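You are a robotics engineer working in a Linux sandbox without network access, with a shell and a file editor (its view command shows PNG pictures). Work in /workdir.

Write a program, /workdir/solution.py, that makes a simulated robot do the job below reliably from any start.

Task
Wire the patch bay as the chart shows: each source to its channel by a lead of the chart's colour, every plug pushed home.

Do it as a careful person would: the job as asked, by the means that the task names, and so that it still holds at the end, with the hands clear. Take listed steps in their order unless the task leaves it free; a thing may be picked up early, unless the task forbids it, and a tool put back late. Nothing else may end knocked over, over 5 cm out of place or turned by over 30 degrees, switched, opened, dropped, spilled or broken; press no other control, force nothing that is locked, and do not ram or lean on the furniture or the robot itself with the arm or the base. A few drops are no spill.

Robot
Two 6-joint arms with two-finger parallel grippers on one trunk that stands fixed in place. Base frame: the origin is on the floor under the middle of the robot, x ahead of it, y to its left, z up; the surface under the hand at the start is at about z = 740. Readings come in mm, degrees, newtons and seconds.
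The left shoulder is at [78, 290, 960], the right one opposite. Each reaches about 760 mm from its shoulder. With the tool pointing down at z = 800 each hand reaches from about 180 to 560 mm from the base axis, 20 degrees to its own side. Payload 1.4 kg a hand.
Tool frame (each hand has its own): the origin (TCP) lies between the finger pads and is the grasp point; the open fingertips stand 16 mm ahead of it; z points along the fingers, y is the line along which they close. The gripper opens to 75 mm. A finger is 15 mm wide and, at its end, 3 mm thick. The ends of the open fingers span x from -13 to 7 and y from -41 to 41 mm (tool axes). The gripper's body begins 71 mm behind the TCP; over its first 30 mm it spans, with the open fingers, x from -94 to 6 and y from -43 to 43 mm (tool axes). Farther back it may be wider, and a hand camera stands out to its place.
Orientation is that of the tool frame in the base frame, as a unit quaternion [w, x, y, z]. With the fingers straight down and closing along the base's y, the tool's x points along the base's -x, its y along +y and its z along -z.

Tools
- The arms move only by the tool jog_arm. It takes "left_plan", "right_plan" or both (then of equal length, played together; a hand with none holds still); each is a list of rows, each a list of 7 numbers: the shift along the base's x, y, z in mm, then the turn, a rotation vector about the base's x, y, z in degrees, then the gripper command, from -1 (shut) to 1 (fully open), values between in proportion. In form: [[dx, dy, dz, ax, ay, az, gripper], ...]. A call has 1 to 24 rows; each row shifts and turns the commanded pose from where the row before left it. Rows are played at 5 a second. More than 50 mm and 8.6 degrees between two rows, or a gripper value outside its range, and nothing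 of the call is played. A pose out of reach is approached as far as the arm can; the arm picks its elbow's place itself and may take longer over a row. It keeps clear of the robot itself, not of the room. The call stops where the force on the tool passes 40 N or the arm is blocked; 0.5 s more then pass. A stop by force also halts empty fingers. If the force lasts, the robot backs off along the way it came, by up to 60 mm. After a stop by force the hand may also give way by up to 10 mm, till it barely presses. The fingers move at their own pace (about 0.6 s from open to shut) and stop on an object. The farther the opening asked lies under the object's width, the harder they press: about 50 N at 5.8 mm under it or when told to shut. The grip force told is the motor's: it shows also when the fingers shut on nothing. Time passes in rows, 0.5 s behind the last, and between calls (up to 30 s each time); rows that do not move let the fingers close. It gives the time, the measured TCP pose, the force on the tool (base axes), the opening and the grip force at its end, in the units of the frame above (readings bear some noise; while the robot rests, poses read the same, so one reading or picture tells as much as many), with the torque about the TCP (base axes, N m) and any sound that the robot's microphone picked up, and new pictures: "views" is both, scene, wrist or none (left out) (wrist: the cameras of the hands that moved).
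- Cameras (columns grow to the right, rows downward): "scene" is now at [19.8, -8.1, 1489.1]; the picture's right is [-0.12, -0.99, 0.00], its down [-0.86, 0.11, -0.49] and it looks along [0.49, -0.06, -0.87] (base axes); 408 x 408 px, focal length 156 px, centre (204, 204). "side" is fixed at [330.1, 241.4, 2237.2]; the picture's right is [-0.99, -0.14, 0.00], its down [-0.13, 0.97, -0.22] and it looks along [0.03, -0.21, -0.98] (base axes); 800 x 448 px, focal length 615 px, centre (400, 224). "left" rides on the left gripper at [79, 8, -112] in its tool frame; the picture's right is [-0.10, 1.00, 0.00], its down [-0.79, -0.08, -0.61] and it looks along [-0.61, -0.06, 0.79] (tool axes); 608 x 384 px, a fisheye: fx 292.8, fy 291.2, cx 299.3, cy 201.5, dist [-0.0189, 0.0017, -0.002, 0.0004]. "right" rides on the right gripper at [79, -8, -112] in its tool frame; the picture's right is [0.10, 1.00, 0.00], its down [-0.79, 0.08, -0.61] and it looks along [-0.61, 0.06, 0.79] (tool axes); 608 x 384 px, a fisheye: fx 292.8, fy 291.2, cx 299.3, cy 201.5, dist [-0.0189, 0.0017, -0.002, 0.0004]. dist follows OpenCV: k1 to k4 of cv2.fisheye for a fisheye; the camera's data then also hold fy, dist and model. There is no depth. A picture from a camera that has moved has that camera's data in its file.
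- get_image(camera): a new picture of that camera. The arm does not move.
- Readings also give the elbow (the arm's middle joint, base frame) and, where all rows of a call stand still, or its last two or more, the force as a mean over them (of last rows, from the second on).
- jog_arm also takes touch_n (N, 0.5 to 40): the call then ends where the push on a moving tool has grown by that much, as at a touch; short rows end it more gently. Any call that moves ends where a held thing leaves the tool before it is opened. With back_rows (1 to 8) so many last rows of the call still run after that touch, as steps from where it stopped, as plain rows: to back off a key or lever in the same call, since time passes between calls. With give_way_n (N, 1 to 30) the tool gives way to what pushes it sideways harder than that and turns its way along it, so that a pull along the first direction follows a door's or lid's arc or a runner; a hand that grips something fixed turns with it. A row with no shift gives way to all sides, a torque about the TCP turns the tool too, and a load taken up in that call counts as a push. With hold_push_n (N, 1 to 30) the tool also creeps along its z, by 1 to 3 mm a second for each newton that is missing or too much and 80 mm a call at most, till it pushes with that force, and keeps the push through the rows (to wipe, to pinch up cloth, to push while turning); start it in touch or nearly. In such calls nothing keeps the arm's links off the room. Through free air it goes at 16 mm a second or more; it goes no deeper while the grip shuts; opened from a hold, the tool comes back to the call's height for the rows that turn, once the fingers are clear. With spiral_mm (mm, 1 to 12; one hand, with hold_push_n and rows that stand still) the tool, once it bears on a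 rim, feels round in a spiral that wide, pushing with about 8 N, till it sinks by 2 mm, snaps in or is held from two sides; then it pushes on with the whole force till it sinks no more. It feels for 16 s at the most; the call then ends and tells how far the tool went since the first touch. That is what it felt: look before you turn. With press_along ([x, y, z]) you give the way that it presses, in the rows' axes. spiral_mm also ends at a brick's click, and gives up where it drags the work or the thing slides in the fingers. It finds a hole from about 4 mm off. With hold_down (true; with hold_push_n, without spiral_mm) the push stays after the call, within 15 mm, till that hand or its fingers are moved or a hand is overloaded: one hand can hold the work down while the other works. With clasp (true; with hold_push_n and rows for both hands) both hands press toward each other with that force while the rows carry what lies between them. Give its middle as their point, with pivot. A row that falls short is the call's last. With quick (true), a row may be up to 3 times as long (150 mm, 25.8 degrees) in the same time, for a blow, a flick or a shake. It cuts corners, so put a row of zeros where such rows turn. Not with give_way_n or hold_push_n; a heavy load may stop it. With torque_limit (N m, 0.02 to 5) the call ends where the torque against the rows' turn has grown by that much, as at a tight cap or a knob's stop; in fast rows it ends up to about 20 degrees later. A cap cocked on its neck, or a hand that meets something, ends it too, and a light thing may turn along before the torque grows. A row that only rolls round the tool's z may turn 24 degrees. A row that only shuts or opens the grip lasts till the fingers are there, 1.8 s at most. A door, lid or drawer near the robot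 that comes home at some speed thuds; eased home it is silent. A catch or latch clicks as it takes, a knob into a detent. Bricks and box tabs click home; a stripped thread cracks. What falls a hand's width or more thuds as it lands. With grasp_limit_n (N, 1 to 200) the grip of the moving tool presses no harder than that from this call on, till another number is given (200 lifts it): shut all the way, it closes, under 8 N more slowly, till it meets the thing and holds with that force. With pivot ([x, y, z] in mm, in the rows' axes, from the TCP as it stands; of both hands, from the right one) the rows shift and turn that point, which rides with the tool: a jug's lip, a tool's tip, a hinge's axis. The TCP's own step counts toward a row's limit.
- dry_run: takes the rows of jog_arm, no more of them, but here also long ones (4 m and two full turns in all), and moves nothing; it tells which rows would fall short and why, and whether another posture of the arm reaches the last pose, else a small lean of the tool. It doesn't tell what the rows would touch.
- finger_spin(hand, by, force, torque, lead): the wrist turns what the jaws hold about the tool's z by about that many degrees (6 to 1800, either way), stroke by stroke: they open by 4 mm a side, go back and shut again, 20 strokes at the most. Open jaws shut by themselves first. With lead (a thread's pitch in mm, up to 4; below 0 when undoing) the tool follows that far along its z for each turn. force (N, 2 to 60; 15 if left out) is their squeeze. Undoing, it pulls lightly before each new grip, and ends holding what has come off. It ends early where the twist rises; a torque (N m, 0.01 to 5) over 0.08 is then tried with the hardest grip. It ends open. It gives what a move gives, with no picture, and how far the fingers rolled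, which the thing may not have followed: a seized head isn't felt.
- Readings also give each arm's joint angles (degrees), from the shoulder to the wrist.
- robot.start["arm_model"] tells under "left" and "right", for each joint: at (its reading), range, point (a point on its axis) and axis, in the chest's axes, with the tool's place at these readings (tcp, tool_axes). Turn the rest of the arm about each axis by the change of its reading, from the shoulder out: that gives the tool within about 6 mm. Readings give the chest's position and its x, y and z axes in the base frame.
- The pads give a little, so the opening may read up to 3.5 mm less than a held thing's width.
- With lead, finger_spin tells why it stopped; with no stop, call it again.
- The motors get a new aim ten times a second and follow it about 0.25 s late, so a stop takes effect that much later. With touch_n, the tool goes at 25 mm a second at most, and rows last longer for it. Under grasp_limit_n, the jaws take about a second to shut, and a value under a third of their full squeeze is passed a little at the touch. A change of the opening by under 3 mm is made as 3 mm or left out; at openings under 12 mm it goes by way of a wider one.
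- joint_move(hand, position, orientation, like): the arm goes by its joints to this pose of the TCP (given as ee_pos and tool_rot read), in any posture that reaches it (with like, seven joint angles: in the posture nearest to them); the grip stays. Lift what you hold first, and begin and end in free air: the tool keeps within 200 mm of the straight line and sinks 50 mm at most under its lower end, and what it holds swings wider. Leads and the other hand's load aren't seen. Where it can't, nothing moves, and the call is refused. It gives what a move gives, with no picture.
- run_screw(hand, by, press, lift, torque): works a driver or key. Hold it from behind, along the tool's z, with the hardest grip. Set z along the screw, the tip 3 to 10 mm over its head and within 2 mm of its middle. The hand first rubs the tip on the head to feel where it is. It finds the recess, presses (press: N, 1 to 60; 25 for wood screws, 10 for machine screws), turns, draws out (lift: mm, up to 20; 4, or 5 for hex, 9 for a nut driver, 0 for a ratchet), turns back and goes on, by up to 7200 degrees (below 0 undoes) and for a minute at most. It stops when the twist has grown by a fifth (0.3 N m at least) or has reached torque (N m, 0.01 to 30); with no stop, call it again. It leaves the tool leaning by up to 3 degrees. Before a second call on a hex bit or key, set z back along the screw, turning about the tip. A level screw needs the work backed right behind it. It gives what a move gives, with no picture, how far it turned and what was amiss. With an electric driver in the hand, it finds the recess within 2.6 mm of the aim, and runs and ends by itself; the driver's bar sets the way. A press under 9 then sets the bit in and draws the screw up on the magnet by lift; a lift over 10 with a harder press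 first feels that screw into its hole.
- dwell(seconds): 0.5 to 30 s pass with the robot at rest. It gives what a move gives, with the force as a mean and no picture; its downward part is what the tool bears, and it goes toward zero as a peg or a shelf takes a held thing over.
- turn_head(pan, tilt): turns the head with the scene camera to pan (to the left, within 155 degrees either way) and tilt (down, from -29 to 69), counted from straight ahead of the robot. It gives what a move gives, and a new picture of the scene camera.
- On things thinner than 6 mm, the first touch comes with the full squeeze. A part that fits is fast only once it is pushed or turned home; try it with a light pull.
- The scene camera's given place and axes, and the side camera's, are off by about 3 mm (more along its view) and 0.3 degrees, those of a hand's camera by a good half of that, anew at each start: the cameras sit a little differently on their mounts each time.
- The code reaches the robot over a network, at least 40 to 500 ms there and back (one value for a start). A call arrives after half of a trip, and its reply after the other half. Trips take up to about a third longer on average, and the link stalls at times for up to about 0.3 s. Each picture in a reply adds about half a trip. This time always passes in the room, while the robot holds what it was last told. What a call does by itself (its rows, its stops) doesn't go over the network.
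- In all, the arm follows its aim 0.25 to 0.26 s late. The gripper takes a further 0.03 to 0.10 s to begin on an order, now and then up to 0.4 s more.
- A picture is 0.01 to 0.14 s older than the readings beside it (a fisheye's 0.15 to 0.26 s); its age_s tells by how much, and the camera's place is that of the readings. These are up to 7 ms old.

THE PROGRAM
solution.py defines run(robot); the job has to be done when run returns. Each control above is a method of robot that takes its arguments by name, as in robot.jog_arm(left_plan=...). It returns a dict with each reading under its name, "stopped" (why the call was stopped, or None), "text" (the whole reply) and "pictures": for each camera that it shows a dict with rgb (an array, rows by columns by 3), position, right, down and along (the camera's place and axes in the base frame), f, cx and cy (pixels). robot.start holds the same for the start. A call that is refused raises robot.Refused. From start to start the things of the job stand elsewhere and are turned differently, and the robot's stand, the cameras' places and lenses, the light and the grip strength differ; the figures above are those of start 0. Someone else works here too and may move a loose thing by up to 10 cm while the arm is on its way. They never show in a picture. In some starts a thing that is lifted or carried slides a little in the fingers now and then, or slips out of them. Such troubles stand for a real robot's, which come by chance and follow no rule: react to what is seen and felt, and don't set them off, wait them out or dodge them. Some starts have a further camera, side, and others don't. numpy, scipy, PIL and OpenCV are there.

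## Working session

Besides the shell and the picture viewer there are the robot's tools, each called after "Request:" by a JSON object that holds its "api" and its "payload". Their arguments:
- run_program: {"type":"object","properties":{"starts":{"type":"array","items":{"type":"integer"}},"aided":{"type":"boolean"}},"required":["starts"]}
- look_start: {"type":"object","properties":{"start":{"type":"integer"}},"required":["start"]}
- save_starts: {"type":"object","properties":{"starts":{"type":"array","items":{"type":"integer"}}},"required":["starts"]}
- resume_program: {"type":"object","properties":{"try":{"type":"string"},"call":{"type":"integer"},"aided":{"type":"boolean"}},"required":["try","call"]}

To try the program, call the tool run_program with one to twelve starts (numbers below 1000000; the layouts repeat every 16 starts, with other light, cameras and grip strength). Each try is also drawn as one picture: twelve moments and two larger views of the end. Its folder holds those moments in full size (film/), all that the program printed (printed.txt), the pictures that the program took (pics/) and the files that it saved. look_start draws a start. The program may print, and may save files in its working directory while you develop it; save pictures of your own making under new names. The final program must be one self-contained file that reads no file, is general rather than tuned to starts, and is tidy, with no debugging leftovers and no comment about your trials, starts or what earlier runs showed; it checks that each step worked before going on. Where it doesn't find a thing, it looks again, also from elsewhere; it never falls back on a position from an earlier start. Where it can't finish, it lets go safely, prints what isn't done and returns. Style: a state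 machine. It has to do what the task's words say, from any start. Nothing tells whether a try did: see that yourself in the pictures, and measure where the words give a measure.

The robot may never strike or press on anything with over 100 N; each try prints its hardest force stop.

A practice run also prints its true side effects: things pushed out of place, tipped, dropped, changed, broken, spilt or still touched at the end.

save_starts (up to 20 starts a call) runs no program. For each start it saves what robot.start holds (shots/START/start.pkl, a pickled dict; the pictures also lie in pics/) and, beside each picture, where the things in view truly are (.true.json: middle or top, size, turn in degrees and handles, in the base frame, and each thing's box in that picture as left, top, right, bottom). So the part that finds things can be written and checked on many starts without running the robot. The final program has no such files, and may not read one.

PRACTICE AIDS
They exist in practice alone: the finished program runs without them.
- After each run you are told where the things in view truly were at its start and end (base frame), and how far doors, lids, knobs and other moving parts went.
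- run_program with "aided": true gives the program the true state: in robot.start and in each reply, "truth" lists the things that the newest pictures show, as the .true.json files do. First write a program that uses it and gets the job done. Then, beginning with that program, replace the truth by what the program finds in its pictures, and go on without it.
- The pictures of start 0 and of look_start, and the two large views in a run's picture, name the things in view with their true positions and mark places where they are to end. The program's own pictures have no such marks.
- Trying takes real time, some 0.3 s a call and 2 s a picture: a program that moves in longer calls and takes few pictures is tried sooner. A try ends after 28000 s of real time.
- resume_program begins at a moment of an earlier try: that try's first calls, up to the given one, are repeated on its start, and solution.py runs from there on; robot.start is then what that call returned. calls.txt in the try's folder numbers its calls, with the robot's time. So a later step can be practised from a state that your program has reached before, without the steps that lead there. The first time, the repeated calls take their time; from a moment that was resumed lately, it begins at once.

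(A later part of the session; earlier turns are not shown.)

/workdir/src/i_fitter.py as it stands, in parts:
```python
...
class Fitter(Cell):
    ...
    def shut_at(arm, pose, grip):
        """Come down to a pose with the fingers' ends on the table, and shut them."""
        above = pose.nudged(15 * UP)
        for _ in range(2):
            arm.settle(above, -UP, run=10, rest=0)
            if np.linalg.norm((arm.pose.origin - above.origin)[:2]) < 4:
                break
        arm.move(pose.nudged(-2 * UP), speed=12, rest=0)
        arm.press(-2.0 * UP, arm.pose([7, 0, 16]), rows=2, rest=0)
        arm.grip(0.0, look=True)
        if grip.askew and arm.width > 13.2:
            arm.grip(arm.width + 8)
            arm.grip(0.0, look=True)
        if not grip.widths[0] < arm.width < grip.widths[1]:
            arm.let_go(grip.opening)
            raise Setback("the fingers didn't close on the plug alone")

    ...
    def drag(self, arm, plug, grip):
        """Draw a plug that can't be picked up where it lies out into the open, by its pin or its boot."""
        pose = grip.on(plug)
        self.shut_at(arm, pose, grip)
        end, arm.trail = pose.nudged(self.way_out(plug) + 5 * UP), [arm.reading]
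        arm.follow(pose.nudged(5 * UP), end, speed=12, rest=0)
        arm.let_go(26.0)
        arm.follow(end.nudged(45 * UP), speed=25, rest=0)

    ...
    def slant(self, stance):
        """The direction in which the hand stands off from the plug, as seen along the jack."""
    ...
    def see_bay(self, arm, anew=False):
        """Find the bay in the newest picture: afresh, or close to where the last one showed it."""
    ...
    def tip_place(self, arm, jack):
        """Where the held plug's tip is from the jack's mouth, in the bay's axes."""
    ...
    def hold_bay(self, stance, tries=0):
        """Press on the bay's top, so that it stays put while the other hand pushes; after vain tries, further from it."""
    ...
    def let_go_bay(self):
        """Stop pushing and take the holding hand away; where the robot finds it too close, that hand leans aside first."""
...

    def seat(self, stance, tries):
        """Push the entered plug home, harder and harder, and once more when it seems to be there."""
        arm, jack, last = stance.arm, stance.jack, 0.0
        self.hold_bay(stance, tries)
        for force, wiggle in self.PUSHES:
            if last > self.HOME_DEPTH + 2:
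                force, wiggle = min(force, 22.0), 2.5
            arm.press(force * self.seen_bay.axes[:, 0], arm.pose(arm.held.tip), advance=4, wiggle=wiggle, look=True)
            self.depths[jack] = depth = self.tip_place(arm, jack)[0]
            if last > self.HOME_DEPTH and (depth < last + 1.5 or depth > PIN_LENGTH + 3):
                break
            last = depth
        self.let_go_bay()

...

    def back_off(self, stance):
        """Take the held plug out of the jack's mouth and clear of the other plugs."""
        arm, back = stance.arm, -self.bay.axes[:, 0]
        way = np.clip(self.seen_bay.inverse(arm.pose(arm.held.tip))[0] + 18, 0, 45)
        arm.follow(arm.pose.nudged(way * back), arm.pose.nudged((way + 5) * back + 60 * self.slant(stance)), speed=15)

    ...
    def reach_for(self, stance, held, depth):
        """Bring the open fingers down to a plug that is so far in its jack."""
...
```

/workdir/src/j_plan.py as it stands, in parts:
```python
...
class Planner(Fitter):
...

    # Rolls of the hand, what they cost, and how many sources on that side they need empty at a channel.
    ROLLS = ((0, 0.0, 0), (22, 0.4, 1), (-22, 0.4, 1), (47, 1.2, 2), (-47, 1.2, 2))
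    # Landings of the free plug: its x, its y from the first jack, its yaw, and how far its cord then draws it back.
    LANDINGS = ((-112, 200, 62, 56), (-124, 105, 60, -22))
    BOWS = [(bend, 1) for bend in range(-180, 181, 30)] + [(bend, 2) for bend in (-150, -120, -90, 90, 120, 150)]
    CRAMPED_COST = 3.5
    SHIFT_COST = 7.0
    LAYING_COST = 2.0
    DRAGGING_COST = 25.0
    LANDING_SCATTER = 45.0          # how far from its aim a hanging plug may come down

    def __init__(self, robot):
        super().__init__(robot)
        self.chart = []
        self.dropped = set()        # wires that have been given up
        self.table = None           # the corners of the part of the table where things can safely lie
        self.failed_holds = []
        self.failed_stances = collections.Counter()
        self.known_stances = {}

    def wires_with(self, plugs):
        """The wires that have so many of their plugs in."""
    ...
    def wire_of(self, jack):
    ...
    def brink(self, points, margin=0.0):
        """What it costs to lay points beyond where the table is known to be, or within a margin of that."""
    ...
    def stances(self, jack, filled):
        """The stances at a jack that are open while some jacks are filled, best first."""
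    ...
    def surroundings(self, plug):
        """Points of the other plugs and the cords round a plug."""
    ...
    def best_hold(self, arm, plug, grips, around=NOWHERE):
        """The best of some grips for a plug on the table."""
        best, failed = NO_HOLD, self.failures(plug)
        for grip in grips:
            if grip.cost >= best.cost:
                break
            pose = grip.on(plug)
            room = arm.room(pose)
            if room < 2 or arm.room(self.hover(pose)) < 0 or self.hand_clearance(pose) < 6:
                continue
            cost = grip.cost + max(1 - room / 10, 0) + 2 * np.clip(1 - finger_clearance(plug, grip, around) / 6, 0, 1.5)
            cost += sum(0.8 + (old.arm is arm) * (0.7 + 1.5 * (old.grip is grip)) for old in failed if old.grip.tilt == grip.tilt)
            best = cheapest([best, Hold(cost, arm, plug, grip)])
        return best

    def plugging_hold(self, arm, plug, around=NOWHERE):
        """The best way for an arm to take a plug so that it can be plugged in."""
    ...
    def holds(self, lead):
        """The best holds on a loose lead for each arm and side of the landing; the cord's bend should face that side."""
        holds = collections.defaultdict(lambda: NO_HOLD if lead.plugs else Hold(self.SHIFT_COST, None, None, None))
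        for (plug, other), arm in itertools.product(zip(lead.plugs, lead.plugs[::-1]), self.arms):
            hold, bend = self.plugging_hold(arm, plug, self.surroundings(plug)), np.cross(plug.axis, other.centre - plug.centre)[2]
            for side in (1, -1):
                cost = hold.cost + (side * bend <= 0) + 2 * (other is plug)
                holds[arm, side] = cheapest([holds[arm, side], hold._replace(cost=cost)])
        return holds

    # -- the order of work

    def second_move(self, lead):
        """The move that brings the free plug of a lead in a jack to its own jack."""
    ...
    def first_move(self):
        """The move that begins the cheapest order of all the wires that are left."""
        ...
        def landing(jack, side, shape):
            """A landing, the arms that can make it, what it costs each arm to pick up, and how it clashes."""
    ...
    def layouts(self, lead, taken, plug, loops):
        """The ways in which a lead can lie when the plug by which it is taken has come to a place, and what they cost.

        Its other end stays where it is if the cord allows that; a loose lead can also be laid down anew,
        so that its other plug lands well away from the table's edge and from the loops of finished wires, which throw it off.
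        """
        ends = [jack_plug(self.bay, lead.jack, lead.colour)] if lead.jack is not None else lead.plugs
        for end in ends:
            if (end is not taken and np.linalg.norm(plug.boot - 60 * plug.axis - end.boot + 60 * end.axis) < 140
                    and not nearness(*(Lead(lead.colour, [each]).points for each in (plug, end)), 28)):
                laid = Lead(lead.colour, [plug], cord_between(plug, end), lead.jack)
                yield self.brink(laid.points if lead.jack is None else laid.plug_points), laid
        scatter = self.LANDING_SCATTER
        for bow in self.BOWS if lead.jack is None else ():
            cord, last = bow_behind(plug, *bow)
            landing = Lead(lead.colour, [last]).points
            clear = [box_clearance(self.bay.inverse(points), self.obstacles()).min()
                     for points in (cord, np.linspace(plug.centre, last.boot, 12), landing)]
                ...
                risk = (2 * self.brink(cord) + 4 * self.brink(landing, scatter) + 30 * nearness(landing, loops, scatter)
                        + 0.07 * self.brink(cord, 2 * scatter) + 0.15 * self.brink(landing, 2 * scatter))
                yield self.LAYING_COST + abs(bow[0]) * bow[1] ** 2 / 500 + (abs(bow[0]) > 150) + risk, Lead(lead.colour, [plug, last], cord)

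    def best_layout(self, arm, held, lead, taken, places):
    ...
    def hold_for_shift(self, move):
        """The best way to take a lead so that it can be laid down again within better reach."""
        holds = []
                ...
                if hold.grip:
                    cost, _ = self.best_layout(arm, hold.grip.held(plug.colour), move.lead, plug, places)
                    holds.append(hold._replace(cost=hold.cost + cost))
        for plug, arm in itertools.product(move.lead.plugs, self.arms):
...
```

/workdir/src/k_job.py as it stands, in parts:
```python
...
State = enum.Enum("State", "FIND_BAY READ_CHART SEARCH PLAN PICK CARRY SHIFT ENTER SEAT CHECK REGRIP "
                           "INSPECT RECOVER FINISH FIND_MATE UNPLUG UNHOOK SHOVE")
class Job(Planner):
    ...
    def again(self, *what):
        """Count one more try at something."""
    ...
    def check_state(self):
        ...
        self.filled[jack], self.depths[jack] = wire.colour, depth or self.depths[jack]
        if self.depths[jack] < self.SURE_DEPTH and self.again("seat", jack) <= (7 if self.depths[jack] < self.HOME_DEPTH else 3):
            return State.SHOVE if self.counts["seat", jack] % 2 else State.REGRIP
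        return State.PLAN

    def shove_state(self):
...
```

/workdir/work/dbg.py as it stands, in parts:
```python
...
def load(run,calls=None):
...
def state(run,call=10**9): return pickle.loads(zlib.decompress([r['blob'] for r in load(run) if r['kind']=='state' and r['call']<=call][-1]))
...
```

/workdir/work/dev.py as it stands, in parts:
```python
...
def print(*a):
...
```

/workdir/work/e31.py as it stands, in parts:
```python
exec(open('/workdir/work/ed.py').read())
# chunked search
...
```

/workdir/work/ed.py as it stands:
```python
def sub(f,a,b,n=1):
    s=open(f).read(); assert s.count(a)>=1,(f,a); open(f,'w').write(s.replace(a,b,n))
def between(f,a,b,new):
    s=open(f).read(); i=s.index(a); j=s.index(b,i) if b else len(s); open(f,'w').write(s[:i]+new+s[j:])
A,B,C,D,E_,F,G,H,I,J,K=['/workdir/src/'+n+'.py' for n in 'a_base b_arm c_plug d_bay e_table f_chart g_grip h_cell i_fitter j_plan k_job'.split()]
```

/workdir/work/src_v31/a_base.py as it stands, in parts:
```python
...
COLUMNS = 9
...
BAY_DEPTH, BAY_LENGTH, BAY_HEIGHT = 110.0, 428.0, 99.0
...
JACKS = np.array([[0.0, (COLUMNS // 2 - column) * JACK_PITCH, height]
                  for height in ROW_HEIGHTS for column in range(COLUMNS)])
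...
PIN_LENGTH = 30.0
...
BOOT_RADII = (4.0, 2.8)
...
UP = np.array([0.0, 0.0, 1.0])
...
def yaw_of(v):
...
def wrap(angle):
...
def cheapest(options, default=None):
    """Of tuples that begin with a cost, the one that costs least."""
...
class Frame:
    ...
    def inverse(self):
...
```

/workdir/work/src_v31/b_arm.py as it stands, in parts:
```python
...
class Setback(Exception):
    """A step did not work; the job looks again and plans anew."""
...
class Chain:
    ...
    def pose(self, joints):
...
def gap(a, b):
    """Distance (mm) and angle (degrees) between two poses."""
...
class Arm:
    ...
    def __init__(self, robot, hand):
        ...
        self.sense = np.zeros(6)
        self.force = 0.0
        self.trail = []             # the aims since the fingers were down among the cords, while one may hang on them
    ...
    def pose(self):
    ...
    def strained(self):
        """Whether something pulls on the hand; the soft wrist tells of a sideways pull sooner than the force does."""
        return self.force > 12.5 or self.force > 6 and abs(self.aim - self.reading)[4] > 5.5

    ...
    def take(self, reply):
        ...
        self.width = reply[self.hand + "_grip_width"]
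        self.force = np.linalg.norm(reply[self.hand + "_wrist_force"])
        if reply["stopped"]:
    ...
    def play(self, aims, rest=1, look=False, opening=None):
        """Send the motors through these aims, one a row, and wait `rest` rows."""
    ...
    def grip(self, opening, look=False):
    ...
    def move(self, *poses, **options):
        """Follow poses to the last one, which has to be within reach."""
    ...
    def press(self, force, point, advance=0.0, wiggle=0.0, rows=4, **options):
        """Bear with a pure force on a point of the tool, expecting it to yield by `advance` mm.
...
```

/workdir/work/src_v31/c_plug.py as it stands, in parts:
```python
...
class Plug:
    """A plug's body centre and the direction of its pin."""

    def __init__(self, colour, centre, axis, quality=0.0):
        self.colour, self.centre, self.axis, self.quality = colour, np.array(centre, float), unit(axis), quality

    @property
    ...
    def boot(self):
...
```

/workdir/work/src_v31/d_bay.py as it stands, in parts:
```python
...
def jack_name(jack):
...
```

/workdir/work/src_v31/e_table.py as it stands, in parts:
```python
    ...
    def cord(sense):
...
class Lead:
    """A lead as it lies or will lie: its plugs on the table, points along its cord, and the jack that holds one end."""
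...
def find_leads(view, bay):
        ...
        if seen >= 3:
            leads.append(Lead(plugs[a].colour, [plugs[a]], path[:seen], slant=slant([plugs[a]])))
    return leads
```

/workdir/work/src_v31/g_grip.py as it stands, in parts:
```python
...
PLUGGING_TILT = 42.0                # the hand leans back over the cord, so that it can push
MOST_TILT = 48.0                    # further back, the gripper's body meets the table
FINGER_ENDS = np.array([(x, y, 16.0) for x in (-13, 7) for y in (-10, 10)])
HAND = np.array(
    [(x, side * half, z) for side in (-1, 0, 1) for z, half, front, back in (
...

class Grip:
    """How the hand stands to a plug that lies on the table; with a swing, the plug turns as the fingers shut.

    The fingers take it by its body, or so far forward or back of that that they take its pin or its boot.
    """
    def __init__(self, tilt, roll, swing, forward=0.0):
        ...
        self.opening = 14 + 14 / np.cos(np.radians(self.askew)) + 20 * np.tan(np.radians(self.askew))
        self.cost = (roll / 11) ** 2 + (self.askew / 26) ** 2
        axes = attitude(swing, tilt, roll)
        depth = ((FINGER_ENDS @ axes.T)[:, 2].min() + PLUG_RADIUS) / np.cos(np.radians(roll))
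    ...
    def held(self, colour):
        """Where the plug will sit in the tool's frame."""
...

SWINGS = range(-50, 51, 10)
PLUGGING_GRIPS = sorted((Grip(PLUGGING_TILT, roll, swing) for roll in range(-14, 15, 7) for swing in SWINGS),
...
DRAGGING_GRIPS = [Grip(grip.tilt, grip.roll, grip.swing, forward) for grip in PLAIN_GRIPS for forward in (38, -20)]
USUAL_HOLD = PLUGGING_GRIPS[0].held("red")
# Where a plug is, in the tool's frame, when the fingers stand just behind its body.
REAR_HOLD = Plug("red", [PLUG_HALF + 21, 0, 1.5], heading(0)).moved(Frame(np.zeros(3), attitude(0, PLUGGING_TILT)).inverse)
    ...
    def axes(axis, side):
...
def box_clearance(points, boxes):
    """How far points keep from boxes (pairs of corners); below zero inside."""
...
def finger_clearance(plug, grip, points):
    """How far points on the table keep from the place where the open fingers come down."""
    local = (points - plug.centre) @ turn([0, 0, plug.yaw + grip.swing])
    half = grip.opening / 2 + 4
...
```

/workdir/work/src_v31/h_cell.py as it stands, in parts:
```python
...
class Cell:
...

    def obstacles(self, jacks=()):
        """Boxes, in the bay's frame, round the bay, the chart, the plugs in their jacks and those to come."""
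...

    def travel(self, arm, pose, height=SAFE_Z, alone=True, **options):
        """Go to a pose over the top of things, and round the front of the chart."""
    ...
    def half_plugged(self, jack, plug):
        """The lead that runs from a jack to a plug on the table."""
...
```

```bash
cd /workdir && cat > work/t104.py <<'E'
exec(open('/workdir/work/dbg.py').read())
job=state('031_start962',765)
print(job.state,job.dropped,job.lone_jack,[(l.colour,l.jack,[p.centre for p in l.plugs]) for l in job.leads],job.bay.origin,yaw_of(job.bay.axes[:,0]))
for j in (7,17):
    print(j,[(round(s.cost,1),s.arm.hand,s.roll,set(s.empty)) for s in job.stances(j,job.filled)],[(round(s.cost,1),s.arm.hand,s.roll,set(s.empty)) for s in job.stances(j,())])
for r in load('031_start962'):
    if r['kind']=='state' and r['call']>600:
        j=pickle.loads(zlib.decompress(r['blob'])); print(r['call'],j.state.name,j.bay.origin,round(yaw_of(j.bay.axes[:,0]),1),len(j.stances(17,j.filled)))
E
timeout 300 python3 work/t104.py; grep -n "STATE\|PRINT\|MOVE\|CAPPED\|MATE\|DEPTH" runs/031_start962/out.txt | awk -F'[[ ]' '$2>=690 && $2<=765' | cut -c1-170 | head -70
```

```text
State.INSPECT {Wire(jacks=(7, 17), colour='yellow')} None [('yellow', 7, [array([ 443.9 , -304.55,  746.89])])] [ 449.25 -121.7   740.  ] -12.158237797176184
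7 [(1.4, 'right', 0, set()), (1.4, 'right', -22, set()), (1.4, 'left', -22, set()), (1.9, 'right', -47, set()), (1.9, 'left', -47, set())] [(1.4, 'right', 0, set()), (1.4, 'right', -22, set()), (1.4, 'left', -22, set()), (1.9, 'right', -47, set()), (1.9, 'left', -47, set())]
17 [] [(3.7, 'right', -47, {6, 7}), (3.7, 'left', -47, {6, 7})]
601 PLAN [ 493.87 -137.5   740.  ] -2.8 1
604 PLAN [ 493.87 -137.5   740.  ] -2.8 1
630 PLAN [ 493.87 -137.5   740.  ] -2.8 1
652 ENTER [ 493.87 -137.5   740.  ] -2.8 1
671 CHECK [ 493.87 -137.5   740.  ] -2.8 1
673 PLAN [ 493.87 -137.5   740.  ] -2.8 1
676 PLAN [ 493.87 -137.5   740.  ] -2.8 1
684 RECOVER [ 493.87 -137.5   740.  ] -2.8 1
688 PLAN [ 493.87 -137.5   740.  ] -2.8 1
691 PLAN [ 493.87 -137.5   740.  ] -2.8 1
701 RECOVER [ 493.87 -137.5   740.  ] -2.8 1
705 PLAN [ 493.87 -137.5   740.  ] -2.8 1
707 PLAN [ 493.87 -137.5   740.  ] -2.8 1
707 PLAN [ 493.87 -137.5   740.  ] -2.8 1
708 PLAN [ 493.87 -137.5   740.  ] -2.8 1
708 PLAN [ 493.87 -137.5   740.  ] -2.8 1
711 PLAN [ 493.87 -137.5   740.  ] -2.8 1
711 PLAN [ 493.87 -137.5   740.  ] -2.8 1
714 PLAN [ 493.87 -137.5   740.  ] -2.8 1
714 PLAN [ 493.87 -137.5   740.  ] -2.8 1
717 PLAN [ 493.87 -137.5   740.  ] -2.8 1
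717 UNPLUG [ 493.87 -137.5   740.  ] -2.8 1
737 RECOVER [ 493.87 -137.5   740.  ] -2.8 1
741 CHECK [ 493.87 -137.5   740.  ] -2.8 1
762 CHECK [ 449.25 -121.7   740.  ] -12.2 0
765 PLAN [ 449.25 -121.7   740.  ] -12.2 0
765 PLAN [ 449.25 -121.7   740.  ] -12.2 0
765 PLAN [ 449.25 -121.7   740.  ] -12.2 0
765 PLAN [ 449.25 -121.7   740.  ] -12.2 0
765 INSPECT [ 449.25 -121.7   740.  ] -12.2 0
777 FINISH [ 449.25 -121.7   740.  ] -12.2 0
1053:[691 1863s] MATE U8 PLAN ['(-48,-183,-49)']
1054:[691 1863s] STATE plan_state
1055:[691 1863s] MOVE L9r+47 right yellow SHIFT from (-48,-183,-49) grip (35, 14, 50.0) cost 30.5  cpu 4.1
1056:[691 1863s] STATE pick_state
1067:[701 1897s] PRINT PICK: the fingers didn't close on the plug alone
1068:[701 1897s] STATE recover_state
1073:[705 1903s] STATE plan_state
1074:[705 1903s] STATE find_mate_state
1079:[707 1911s] MATE U8 PLAN ['(-39,-161,-54)']
1080:[707 1911s] STATE plan_state
1081:[707 1911s] STATE plan_state
1082:[707 1911s] STATE find_mate_state
1085:[708 1920s] MATE U8 PLAN ['(-43,-169,-52)']
1086:[708 1920s] STATE plan_state
1087:[708 1920s] STATE plan_state
1088:[708 1920s] STATE find_mate_state
1095:[711 1936s] MATE U8 PLAN ['(-45,-168,-50)']
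1096:[711 1936s] STATE plan_state
1097:[711 1936s] STATE plan_state
1098:[711 1936s] STATE find_mate_state
1105:[714 1954s] MATE U8 PLAN ['(-43,-167,-50)']
1106:[714 1954s] STATE plan_state
1107:[714 1954s] STATE plan_state
1108:[714 1954s] STATE find_mate_state
1115:[717 1972s] MATE U8 PLAN ['(-41,-169,-51)']
1116:[717 1972s] STATE plan_state
1117:[717 1972s] STATE unplug_state
1140:[737 2030s] PRINT UNPLUG: the right arm: stopped in row 7 (right hand): the held thing left the tool; the commanded pose is now the measured one
1141:[737 2030s] STATE recover_state
1146:[741 2036s] STATE check_state
1151:[744 2041s] DEPTH 7 27.071140315309435
1152:[744 2041s] STATE shove_state
1172:[762 2090s] STATE check_state
1175:[764 2094s] DEPTH 7 29.044599329580308
1177:[765 2097s] DEPTH 7 29.898770336303244
1178:[765 2097s] STATE plan_state
1179:[765 2097s] STATE plan_state
1180:[765 2097s] STATE plan_state
1181:[765 2097s] STATE plan_state
1182:[765 2097s] STATE inspect_state
```

```bash
cd /workdir && cat > work/e32.py <<'E'
exec(open('/workdir/work/ed.py').read())
# 1 curl
sub(C,'''    """A plug's body centre and the direction of its pin."""

''','''    """A plug's body centre and the direction of its pin."""

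    curl = 0        # the side to which its cord was seen to bend: 1 for its left, -1 for its right

''')
sub(E_,'''            leads.append(Lead(plugs[a].colour, [plugs[a]], path[:seen], slant=slant([plugs[a]])))
    return leads''','''            leads.append(Lead(plugs[a].colour, [plugs[a]], path[:seen], slant=slant([plugs[a]])))
    for lead in leads:
        for plug in lead.plugs:
            plug.curl = int(np.sign(np.cross(plug.axis, lead.cord.mean(0) - plug.centre)[2]))
    return leads''')
sub(J,'''    LAYING_COST = 2.0
''','''    LAYING_COST = 2.0
    CURL_COST = 3.5                 # a cord that is laid against its own bend pulls its plug out of place
''')
between(J,'''        for (plug, other), arm in itertools.product(zip(lead.plugs''','''        return holds

    # -- the order''','''        for plug, arm in itertools.product(lead.plugs, self.arms):
            hold = self.plugging_hold(arm, plug, self.surroundings(plug))
            for side in (1, -1):
                cost = hold.cost + self.CURL_COST * (plug.curl != side) + 2 * (len(lead.plugs) == 1)
                holds[arm, side] = cheapest([holds[arm, side], hold._replace(cost=cost)])
''')
sub(J,'''                        + 0.07 * self.brink(cord, 2 * scatter) + 0.15 * self.brink(landing, 2 * scatter))
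''','''                        + 0.07 * self.brink(cord, 2 * scatter) + 0.15 * self.brink(landing, 2 * scatter)
                        + self.CURL_COST * (bow[0] * taken.curl > 0))
''')
sub(J,'''        holds = []
        for plug in move.lead.plugs:
''','''        holds, side = [], np.sign(move.landing.axis @ self.bay.axes[:, 1]) if move.landing else 0
        for plug in move.lead.plugs:
''')
sub(J,'''holds.append(hold._replace(cost=hold.cost + cost))''','''holds.append(hold._replace(cost=hold.cost + cost + self.CURL_COST * (side * plug.curl < 0)))''')
# 2,3 grips
between(G,'HAND = np.array(','''

class Grip''','''USUAL_OPENING = 28.0


@functools.cache
def hand_points(opening):
    """Points all over the fingers, the gripper's body and the camera, in the tool's frame."""
    fingers = [(z, opening / 2 + np.interp(z, (-48, -15, 16), (24, 12, 3)), 0.94 * z - 28, 7) for z in range(16, -49, -16)]
    body = [(-71, 45, -94, 6), (-110, 52, -94, 6), (-155, 52, -94, 3), (-200, 52, -94, 0)]
    points = [(x, y, z) for z, half, front, back in fingers + body
              for x in np.linspace(front, back, 5) for y in np.linspace(-half, half, 5)]
    return np.array(points + list(itertools.product((40, 75, 103), (-32, 0, 32), (-135, -95))))
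''')
sub(G,'''        self.cost = (roll / 11) ** 2 + (self.askew / 26) ** 2
''','''        self.uneven = self.opening * abs(np.sin(np.radians(roll)))      # how much higher one open finger ends
        self.cost = (roll / 11) ** 2 + (self.askew / 26) ** 2 + 0.6 * max(self.uneven - 8, 0) + abs(forward) / 40
''')
between(G,'SWINGS = range(','USUAL_HOLD =','''def grips_of(tilts, swings, forwards=(0,)):
    """Grips with all the rolls at which both fingers still meet the plug, best first."""
    grips = itertools.starmap(Grip, itertools.product(tilts, range(-21, 22, 7), swings, forwards))
    return sorted((grip for grip in grips if grip.uneven < 12.5), key=lambda grip: grip.cost)


PLUGGING_GRIPS = grips_of([PLUGGING_TILT], range(-50, 51, 10))
PLAIN_GRIPS = grips_of((20, 5, 35, MOST_TILT), [wrap(swing + flip) for flip in (0, 180) for swing in range(-50, 51, 10)])
DRAGGING_GRIPS = grips_of((20, 5, 35, MOST_TILT), (0, 10, -10, 20, -20, 180, 170, -170, 160, -160), (38, -20, -45, -65))
''')
sub(G,'that they take its pin or its boot.','that they take its pin, boot or cord.')
sub(G,'local = (points - plug.centre) @','local = (points - plug.centre - grip.forward * plug.axis) @')
between(H,'    def obstacles(','    def travel(','''    def obstacles(self):
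        """Boxes, in the bay's frame, round the bay, the chart and the plugs in their jacks."""
        boxes = [((0, -BAY_LENGTH / 2, -20), (BAY_DEPTH, BAY_LENGTH / 2, BAY_HEIGHT)),
                 ((125, -218, -20), (380, 240, 170)), ((180, -218, -20), (380, 240, 345))]
        return np.array(boxes + [((-62, y - 8, -20), (0, y + 8, z + 8)) for _, y, z in JACKS[list(self.filled)]], float)

    def hand_clearance(self, pose, opening=USUAL_OPENING):
        """How far a hand in a pose keeps from the obstacles."""
        return box_clearance((self.bay.inverse @ pose)(hand_points(opening)), self.obstacles()).min()

''')
sub(J,'or self.hand_clearance(pose) < 6:','or self.hand_clearance(pose, grip.opening) < 6:')
sub(I,'''        arm.press(-2.0 * UP, arm.pose([7, 0, 16]), rows=2, rest=0)
        arm.grip(0.0, look=True)
''','''        for opening in (19.0, 0.0) if grip.uneven > 5 else (0.0,):      # a leaning hand has to sink as it shuts
            arm.press(-2.0 * UP, arm.pose([7, 0, 16]), rows=2, rest=0)
            arm.grip(opening, look=not opening)
''')
sub(I,'by its pin or its boot."""','by its pin, boot or cord."""')
# 4 side load
sub(B,'self.force = 0.0','self.force = np.zeros(3)')
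sub(B,'''        return self.force > 12.5 or self.force > 6 and''','''        force = np.linalg.norm(self.force)
        return force > 12.5 or force > 6 and''')
sub(B,'self.force = np.linalg.norm(reply[self.hand + "_wrist_force"])','self.force = np.array(reply[self.hand + "_wrist_force"], float)')
between(I,'    def seat(','    def back_off(','''    def relief(self, stance):
        """What to add to a push so that the hand stops leaning on the plug; along the fingers it spares the soft wrist."""
        return -np.clip(stance.arm.force @ self.slant(stance) - 3, 0, 8) * stance.arm.pose.axes[:, 2]

    def seat(self, stance, tries):
        """Push the entered plug home, harder and harder, and once more when it seems to be there."""
        arm, jack, last, relief = stance.arm, stance.jack, 0.0, np.zeros(3)
        self.hold_bay(stance, tries)
        for force, wiggle in self.PUSHES:
            if last > self.HOME_DEPTH + 2:
                force, wiggle = min(force, 22.0), 2.5
            arm.press(force * self.seen_bay.axes[:, 0] + relief, arm.pose(arm.held.tip), advance=4, wiggle=wiggle, look=True)
            relief += self.relief(stance)
            self.depths[jack] = depth = self.tip_place(arm, jack)[0]
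            if last > self.HOME_DEPTH and (depth < last + 1.5 or depth > PIN_LENGTH + 3):
                break
            last = depth
        self.let_go_bay()

    def shove(self, stance, tries):
        """Push a plug by the rear of its body, with the fingers loose round its boot so that they can't cant it."""
        arm, depth, relief = stance.arm, self.depths[stance.jack], np.zeros(3)
        self.reach_for(stance, REAR_HOLD, depth)
        arm.grip(2 * BOOT_RADII[0] + 0.5)
        arm.held, start = REAR_HOLD, arm.pose
        self.hold_bay(stance, tries)
        direction = self.seen_bay.axes[:, 0] - 0.06 * self.slant(stance)
        for force in (6.0, 15.0, 20.0, 24.0 + tries):
            arm.press(force * direction + relief, arm.pose(REAR_HOLD.boot), advance=4, wiggle=1.0 * (force > 10))
            relief += self.relief(stance)
            if gap(start, arm.pose)[0] > PIN_LENGTH - depth + 32:
                raise Setback(f"the fingers slid off the plug in {jack_name(stance.jack)}")
        self.let_go_bay()

    def pull(self, stance):
        """Draw the held plug out of its jack, pulling a little upward so that the hand stays off the table."""
        arm, inward = stance.arm, self.seen_bay.axes[:, 0]
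        self.hold_bay(stance)
        start, upward = arm.pose(arm.held.tip), 0.45 if stance.jack >= COLUMNS else 0.2
        for force in self.PULLS:
            arm.press(force * (upward * UP - inward), start - 15 * inward, wiggle=2.5)
            if (start - arm.pose(arm.held.tip)) @ inward > 20:
                break
        self.let_go_bay()
        arm.play([], look=True)
        self.see_bay(arm, anew=True)
        if self.tip_place(arm, stance.jack)[0] > 15:
            raise Setback(f"the plug doesn't come out of {jack_name(stance.jack)}")

''')
sub(K,'''        if self.depths[jack] < self.SURE_DEPTH and self.again("seat", jack) <= (7 if self.depths[jack] < self.HOME_DEPTH else 3):
            return State.SHOVE if self.counts["seat", jack] % 2 else State.REGRIP
        return State.PLAN
''','''        if self.depths[jack] >= self.SURE_DEPTH or self.again("seat", jack) > (7 if self.depths[jack] < self.HOME_DEPTH else 4):
            return State.PLAN
        self.failed_stances[stance[1:]] += 1
        if self.counts["seat", jack] > 2:
            self.stance = cheapest(self.stances(jack, self.filled), stance)
            self.arm = self.stance.arm
        return State.SHOVE if self.counts["seat", jack] % 2 else State.REGRIP
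''')
E
python3 work/e32.py && grep -n "pull\b\|unplug_state" runs/0[12]*/out.txt runs/030*/out.txt | cut -d: -f1 | sort | uniq -c
```

```text
     17 runs/021_start7/out.txt
      1 runs/022_start161/out.txt
     18 runs/028_start647/out.txt
      4 runs/028_start653/out.txt
     13 runs/030_start806/out.txt
```

```bash
cd /workdir && for r in 021_start7 028_start647 030_start806; do echo $r; grep -h "pull/press\|back_off\|pull/let_go_bay/relax\|pull/hold_bay/press\|UNPLUG" runs/$r/out.txt | cut -c1-190; done
```

```text
021_start7
[260 756s] MATE L9 UNPLUG []
[269 783s]   l unplug_state/pull/hold_bay/press [506.4 -91.4 850.8] [-67.   40.9  -2.1] lag [ 0.1  8.8  5.3 12.6  4.7 -0.6] F [2.2, -1.3, 22.4] w 0.0   
[270 786s]   r unplug_state/pull/press [ 420.8 -197.7  783.3] [-3.1 42.8  1.3] lag [ 0.4 -0.7  0.9  7.2 -1.7 -0.5] F [6.4, 0.4, -0.2] w 12.5   
[271 790s]   r unplug_state/pull/press [ 413.6 -196.8  782.3] [-3.4 42.7  1.4] lag [ 0.7 -0.5  1.4  9.3 -2.4 -0.3] F [8.1, 0.9, -0.6] w 12.5   
[272 794s]   r unplug_state/pull/press [ 395.5 -196.2  783.1] [-3.  41.6  0.4] lag [ 0.3  1.1  0.9  9.7 -3.6 -0.1] F [2.2, -0.6, 2.3] w 12.5   
[273 796s]   r unplug_state/pull/let_go_bay/relax [ 397.5 -196.5  784. ] [-3.6 41.9  0.4] lag [ 0.1  0.   0.3  0.2 -0.5 -0.2] F [0.3, 0.7, 0.7] w 12.5   
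[274 797s]   r unplug_state/pull/let_go_bay/relax [ 396.9 -196.7  783.5] [-2.2 41.8 -0. ] lag [ 0.1  0.  -0.1  0.2  0.   0.1] F [-0.5, 0.2, -0.5] w 12.5   
[275 798s]   l unplug_state/pull/let_go_bay/relax [513.1 -90.4 860.4] [-67.4  41.9   0.1] lag [ 0.2  0.9 -0.1  1.  -0.  -0. ] F [-2.4, 2.5, 5.0] w 0.0   
[276 799s]   l unplug_state/pull/let_go_bay/relax [510.9 -88.5 858.4] [-67.8  41.1  -0.2] lag [ 0.1 -0.1  0.3 -0.2  0.1  0.1] F [0.5, 0.2, 3.3] w 0.0   
[278 807s]   r unplug_state/back_off/follow [ 366.8 -195.1  841.2] [-2.4 41.7 -0.1] lag [ 0.3 -1.5 -1.1  1.1  0.5  0.6] F [0.6, -1.3, -3.1] w 12.5   
028_start647
[846 2280s]   r unplug_state/pull/hold_bay/press [513.8 -51.2 846.6] [85.9 23.5  1.3] lag [ 0.4 10.9  5.4  3.8  3.9  0.4] F [3.0, 0.5, 30.0] w 0.0   
[847 2284s]   l unplug_state/pull/press [457.4 121.3 785.3] [ -8.4  46.8 -46. ] lag [ 1.1 -0.9  0.3  4.1 -6.1  0.8] F [4.5, 2.1, -4.2] w 12.2   
[848 2288s]   l unplug_state/pull/press [455.  120.4 786.4] [ -8.8  48.3 -45.6] lag [ 1.6 -1.1  0.9  5.1 -9.1  0.8] F [7.1, 2.4, -5.3] w 12.2   
[849 2292s]   l unplug_state/pull/press [445.5 120.3 785.7] [ -8.9  48.6 -46.1] lag [  2.3  -1.2   0.7   6.5 -10.7   0.7] F [6.6, 4.8, -1.7] w 12.2   
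[850 2296s]   l unplug_state/pull/press [370.6  86.5 778.5] [-12.3  35.6 -54.1] lag [ 0.  -1.3 -0.7  1.2 -0.4  0.3] F [-1.0, 0.9, -2.6] w 12.2   
[851 2297s]   l unplug_state/pull/let_go_bay/relax [369.   85.2 779.4] [-10.7  33.9 -55.1] lag [-0.  -0.1 -0.1  0.2 -0.  -0. ] F [-0.5, 1.3, -0.1] w 12.2   
[852 2298s]   l unplug_state/pull/let_go_bay/relax [368.4  85.2 778.8] [-10.5  33.6 -55. ] lag [-0. -0.  0.  0. -0. -0.] F [0.3, 0.5, 0.4] w 12.2   
[853 2300s]   r unplug_state/pull/let_go_bay/relax [517.8 -48.3 858.3] [84.5 24.6  0.3] lag [ 0.2  1.1  0.4  0.6  0.6 -0.1] F [-1.8, -0.8, 3.1] w 0.0   
[854 2301s]   r unplug_state/pull/let_go_bay/relax [515.8 -51.8 857.1] [84.6 23.7  0.7] lag [ 0.1 -0.1  0.3 -0.2  0.   0. ] F [-1.2, 0.1, 1.2] w 0.0   
[857 2309s]   l unplug_state/back_off/follow [365.7 128.4 815.5] [ -8.8  32.1 -54.8] lag [-0.8 -1.8  0.3  1.5 -1.7 -0.9] F [2.9, -2.2, -3.9] w 12.2   
030_start806
[543 1472s]   l unplug_state/pull/hold_bay/press [555.3 -79.8 853.1] [-62.6  41.2   1.7] lag [ 0.   8.5  5.9 12.6  3.4 -0. ] F [-4.8, 1.8, 20.9] w 0.0   
[544 1475s]   r unplug_state/pull/press [ 488.1 -310.8  785. ] [ 8.8 45.4 44.1] lag [-0.1 -0.   1.2  5.4 -5.5  1.4] F [7.7, 4.1, -6.2] w 12.2   
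[545 1479s]   r unplug_state/pull/press [ 486.1 -310.5  784.7] [10.2 46.2 42.1] lag [-0.7 -0.4  2.4  7.1 -7.7  2.2] F [14.2, 6.5, -9.4] w 12.2   
[546 1483s]   r unplug_state/pull/press [ 484.1 -310.4  784.7] [11.8 47.4 40.3] lag [-0.9 -0.6  2.9 10.2 -9.2  2.1] F [18.1, 6.1, -12.1] w 12.2   
[547 1487s]   r unplug_state/pull/press [ 476.  -308.8  784.4] [13.  47.3 39.9] lag [ -0.7  -0.6   3.3  11.1 -10.1   2.3] F [20.4, 6.5, -11.5] w 12.2   
[548 1490s]   r unplug_state/pull/press [ 405.5 -275.7  792.9] [ 4.3 32.9 55.6] lag [ 0.5  1.5 -2.2  5.1 -3.2 -0.7] F [-0.5, 0.0, 0.4] w 0.0  stopped in row 13 (right hand): the held thing l
[548 1490s] PRINT UNPLUG: the right arm: stopped in row 13 (right hand): the held thing left the tool; the commanded pose is now the measured one
```

```bash
cd /workdir && cat > work/e33.py <<'E'
exec(open('/workdir/work/ed.py').read())
between(I,'''            if (start - arm.pose(arm.held.tip)) @ inward > 20:''','    def back_off(','''            drawn = (start - arm.pose(arm.held.tip)) @ inward
            if drawn > 20:
                break
        self.let_go_bay()
        if drawn < 45:              # the bay may have come along instead
            arm.play([], look=True)
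            self.see_bay(arm, anew=True)
            if self.tip_place(arm, stance.jack)[0] > 15:
                raise Setback(f"the plug doesn't come out of {jack_name(stance.jack)}")

''')
sub(I,'0.45 if stance.jack','0.4 if stance.jack')
E
python3 work/e33.py; cat > work/t105.py <<'E'
exec(open('/workdir/work/dbg.py').read())
def jn(j): return 'UL'[j//9]+str(j%9+1)
def sn(job,s): return jn(s.jack)+s.arm.hand[0]+('%+d'%s.roll if s.roll else '')+'!'*(len(s.tight&set(job.filled))==2)
def curls(job):
    bad=0
    for lead in job.leads:
        if lead.jack is None:
            for plug,o in zip(lead.plugs,lead.plugs[::-1]):
                plug.curl=int(np.sign(np.cross(plug.axis, lead.cord.mean(0) - plug.centre)[2]))
                bad+=o is not plug and plug.curl!=np.sign(np.cross(plug.axis,o.centre-plug.centre)[2])
    return bad
if __name__=='__main__':
  for d in sorted(glob.glob('/workdir/runs/031_*'))[int(sys.argv[1])::2]:
    for r in load(d):
        if r['kind']=='state' and r['call']>17:
            job=pickle.loads(zlib.decompress(r['blob']))
            if job.state is State.PLAN: break
    job.known_stances={}; out=[]; c0=None; bad=curls(job); t=time.time()
    while job.wires_with(0):
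        m=job.first_move(); c0=c0 or m.cost; side=np.sign(m.landing.axis@job.bay.axes[:,1]); s=''
        if m.hold.grip is None:
            h=job.hold_for_shift(m); s='S[%.1f %s]'%(h.cost,(h.grip.tilt,h.grip.roll,int(h.grip.swing),h.grip.forward) if h.grip else None)+'~'*int(h.plug is not None and h.plug.curl!=side)
        else: s='~'*int(m.hold.plug.curl!=side)
        out.append(s+sn(job,m.stance)); w=job.wire_of(m.stance.jack); job.filled[m.stance.jack]=w.colour
        job.leads=[l for l in job.leads if l is not m.lead]
        m2=job.second_move(job.half_plugged(m.stance.jack,m.landing)); out[-1]+='>'+sn(job,m2.stance); job.filled[m2.stance.jack]=w.colour
    print(d[-3:],bad,'%.1f'%c0,'%ds'%(time.time()-t),' '.join(out),flush=True)
E
(timeout 560 python3 work/t105.py 0 > work/a.txt 2>&1 &  timeout 560 python3 work/t105.py 1 > work/b.txt 2>&1; wait); cat work/a.txt work/b.txt
```

```text
960 0 33.6 21s U5r>L3l L5l-47>U7r L4r>U2r L7r+47>U9r U4l>L6r L8r>U6r U3r>L1l L2l-47!>U1l S[5.1 (48.0, 7, 20, 0)]U8r>L9r+47
962 3 37.2 34s L6r>U4r L5l>U7r S[16.6 (20, -14, -40, 0)]~L4r-47>U2r L3l>U5r U3r>L1l L7r+47>U9r L8r>U6r L2l-47!>U1l S[3.1 (35, 0, 0, 0)]U8r>L9r+47
965 0 33.6 22s U1r+47>L2l U4r>L6l L4r+47>U2l L5l>U7l L3l>U5r L7r+47>U9r L1l-47>U3l L8r>U6r S[14.8 (48.0, 14, 40, 0)]L9r+47>U8r
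967 0 38.4 27s U4r>L6l L4r+47>U2l L5l>U7l L7r+47>U9r L3l>U5r S[16.5 (20, -14, -20, 0)]~L2l-47>U1l L1l-47>U3l L8r>U6r S[13.5 (48.0, 7, 30, 0)]~L9r+47>U8r
971 0 51.1 23s U4r>L6r U6l-22>L8r-22 L5l>U7r L4l-47>U2l L3r>U5r U3r>L1l L7r+47!>U9r S[inf None]L2l-47!>U1l L9r+47>U8r
973 0 49.6 22s L7l>U9r U5r>L3r L5l-47>U7r ~L4r>U2r U4l>L6r L2l-47>U1l S[18.3 (48.0, -7, -50, 0)]L1l-47>U3l L8r>U6r L9r+47>U8r
961 1 40.1 23s L8r>U6r L7r>U9r U8l-22>L9r+47 L6l-47>U4r L5l>U7r L4l-47>U2r L3r>U5r U3r>L1l S[7.9 (20, 0, -180, 0)]L2l-47!>U1l
964 0 50.8 36s L3r>U5r L5l-47>U7r L4l>U2r U4l>L6r U3r>L1l L7r+47>U9r S[16.3 (35, -7, -20, 0)]L2l-47!>U1l L8r>U6r S[5.0 (48.0, 7, 30, 0)]U8r>L9r+47
966 0 49.1 47s U7l-47>L5r L6r>U4r L3l>U5r L4r-47!>U2r L7r+47>U9r S[10.4 (48.0, -7, -50, 0)]U3r>L1l L2l-47!>U1l L8r>U6r S[9.6 (48.0, 7, 50, 0)]U8r>L9r+47
969 0 39.6 38s U4r>L6r L5r>U7r L3l>U5r L4r-47!>U2r L7r+47>U9r S[11.7 (48.0, 0, -50, 0)]~U3r>L1l L2l-47!>U1l L8r>U6r S[5.6 (48.0, 7, 30, 0)]U8r>L9r+47
972 0 36.8 28s U6r>L8l L9r>U8r L7l>U9r L6l-47>U4r L5l>U7r U5r>L3r L4l-47!>U2r S[5.6 (5, 0, 0, 0)]L2l-47>U1l S[8.0 (20, -14, -10, 0)]L1l-47>U3l
975 0 40.6 30s U1l>L2l L3r>U5l U3r>L1l-47 L4r>U2r U4l>L6l L5r+47!>U7r S[6.4 (5, 0, -10, 0)]L7r+47>U9r L8r>U6r S[3.8 (20, 0, 0, 0)]U8r>L9r+47
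```

```bash
cd /workdir && cat > work/t106.py <<'E'
__name__='x'; exec(open('/workdir/work/t105.py').read())
def first(d):
    for r in load(d):
        if r['kind']=='state' and r['call']>17:
            job=pickle.loads(zlib.decompress(r['blob']))
            if job.state is State.PLAN: job.known_stances={}; curls(job); return job
def bp(s,p): return '(%d,%d,%d)'%(*s.bay.inverse(p.centre)[:2],wrap(p.yaw-yaw_of(s.bay.axes[:,0])))
if len(sys.argv)<2:
  for n in ('961','962','971'):
    job=first('031_start'+n); print(n,job.bay.origin,yaw_of(job.bay.axes[:,0]))
    for l in job.leads: print('  ',l.colour,[bp(job,p)+' %d %.0f %.0f'%(p.curl,np.cross(p.axis,l.cord.mean(0)-p.centre)[2],np.cross(p.axis,o.centre-p.centre)[2]) for p,o in zip(l.plugs,l.plugs[::-1])])
E
timeout 300 python3 work/t106.py; grep -h "MOVE.*SHIFT" runs/031_start971/out.txt runs/025_start491/out.txt runs/028_start651/out.txt runs/030_start811/out.txt 2>/dev/null | cut -c1-150
```

```text
961 [458.1  -97.27 740.  ] -1.7444495238536897
   red ['(-194,-230,119) -1 -18 -40', '(-159,-211,120) 1 22 40']
   blue ['(15,-306,105) -1 -19 -40', '(54,-295,105) 1 20 40']
   yellow ['(-76,-235,126) 1 23 24', '(-99,-245,117) -1 -18 -25']
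   red ['(131,-278,78) -1 -19 -41', '(170,-286,78) 1 23 41']
   blue ['(-68,-78,111) 1 23 40', '(-106,-92,110) -1 -19 -40']
   yellow ['(-25,343,-89) -1 -33 -39', '(-65,337,-87) 1 9 39']
   blue ['(-199,189,-109) 1 20 40', '(-161,175,-110) -1 -21 -40']
   red ['(-37,187,-97) 1 5 -40', '(-76,193,-97) 1 45 40']
   yellow ['(172,307,-113) 1 12 40', '(210,293,-101) -1 -9 -40']
962 [ 472.49 -139.97  740.  ] -3.1001783959814913
   red ['(-132,-183,113) 1 29 40', '(-169,-198,113) -1 -11 -40']
   yellow ['(-49,-275,98) 1 22 40', '(-88,-280,97) -1 -20 -40']
   blue ['(72,-332,93) 1 19 40', '(32,-334,93) -1 -21 -40']
   red ['(151,-291,126) -1 -14 -40', '(186,-269,128) 1 30 40']
   blue ['(-90,51,56) 1 19 40', '(-124,72,56) -1 -22 -40']
   blue ['(-151,280,-92) -1 -19 -40', '(-191,281,-92) 1 21 40']
   yellow ['(-187,175,-84) 1 57 40', '(-148,179,-84) 1 17 -40']
   red ['(-3,305,-89) -1 -4 30', '(26,308,-63) 1 8 -28']
   yellow ['(97,297,-62) 1 17 40', '(132,316,-61) -1 -20 -40']
971 [ 449.99 -186.8   740.  ] -6.527344731158672
   blue ['(163,-299,98) 1 15 41', '(122,-306,100) -1 -23 -41']
   red ['(248,-287,116) -1 -3 -40', '(288,-276,102) 1 11 41']
   yellow ['(-4,-289,99) -1 -17 -40', '(35,-285,97) 1 20 40']
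   red ['(-113,-195,72) -1 -21 -40', '(-75,-206,73) 1 20 40']
   yellow ['(149,351,-74) -1 -21 -40', '(110,340,-73) 1 20 40']
   red ['(72,301,-89) -1 -19 -40', '(31,301,-90) 1 20 40']
   yellow ['(-62,298,-54) 1 20 41', '(-30,321,-54) -1 -21 -41']
   blue ['(-107,34,111) -1 -19 -39', '(-70,48,112) 1 23 39']
   blue ['(-83,173,-94) -1 -4 0']
   blue ['(-122,177,-94) 1 4 0']
[270 737s] MOVE L4l-47 right red SHIFT from (-117,-201,71) grip (20, 0, 0.0) cost 10.3 land (-124,149,60) cpu 12.1
[637 1704s] MOVE U3r+0 right red SHIFT from (199,-300,111) grip (20, -28, -30.0) cost 11.6 land (-89,288,62) cpu 18.1
[654 1762s] MOVE U3r+0 right red SHIFT from (190,-305,91) grip (5, -28, 0.0) cost 9.7 land (-89,288,62) cpu 9.6
[610 1612s] MOVE U3r+0 right red SHIFT from (202,-295,110) grip (20, -28, -30.0) cost 13.2 land (-90,288,62) cpu 2.9
[623 1646s] MOVE U3r+0 right red SHIFT from (219,-296,85) grip (48, -14, -50.0) cost 13.3 land (-90,288,62) cpu 2.7
[636 1679s] MOVE U3r+0 right red SHIFT from (260,-308,67) grip (48, -28, -30.0) cost 11.1 land (-90,288,62) cpu 2.6
[650 1714s] MOVE U3r+0 right red SHIFT from (265,-317,33) grip (48, -28, 0.0) cost 7.6 land (-90,288,62) cpu 2.6
[532 1356s] MOVE U3r+0 right red SHIFT from (190,-299,108) grip (20, -28, -30.0) cost 11.2 land (-90,288,62) cpu 10.5
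[545 1398s] MOVE U3r+0 right red SHIFT from (203,-302,100) grip (5, -28, -10.0) cost 12.2 land (-90,288,62) cpu 9.4
[559 1440s] MOVE U3r+0 right red SHIFT from (200,-302,94) grip (5, -28, 0.0) cost 12.4 land (-90,288,62) cpu 7.6
[573 1482s] MOVE U3r+0 right red SHIFT from (199,-303,104) grip (5, -28, -10.0) cost 14.8 land (-90,288,62) cpu 7.2
[588 1527s] MOVE U3r+0 right red SHIFT from (193,-306,99) grip (20, -28, -20.0) cost 16.5 land (-90,288,62) cpu 10.5
[603 1571s] MOVE U3r+0 right red SHIFT from (209,-303,86) grip (48.0, -14, -50.0) cost 13.7 land (-90,288,62) cpu 8.2
[617 1612s] MOVE U3r+0 right red SHIFT from (226,-303,65) grip (48.0, -14, -40.0) cost 11.0 land (-90,288,62) cpu 8.1
[629 1648s] MOVE U3r+0 right red SHIFT from (231,-304,52) grip (48.0, -7, -40.0) cost 9.9 land (-90,288,62) cpu 8.3
[302 806s] MOVE L4l-47 right red SHIFT from (244,-286,111) grip (48.0, -21, -50.0) cost 14.1 land (-90,244,62) cpu 8.6
[315 846s] MOVE L4l-47 right red SHIFT from (257,-285,77) grip (48.0, -14, -30.0) cost 13.1 land (-90,244,62) cpu 10.6
[624 1642s] MOVE U8r+0 left yellow SHIFT from (102,330,-76) grip (35, 0, 0.0) cost 2.7 land (-90,-332,-62) cpu 13.3
```

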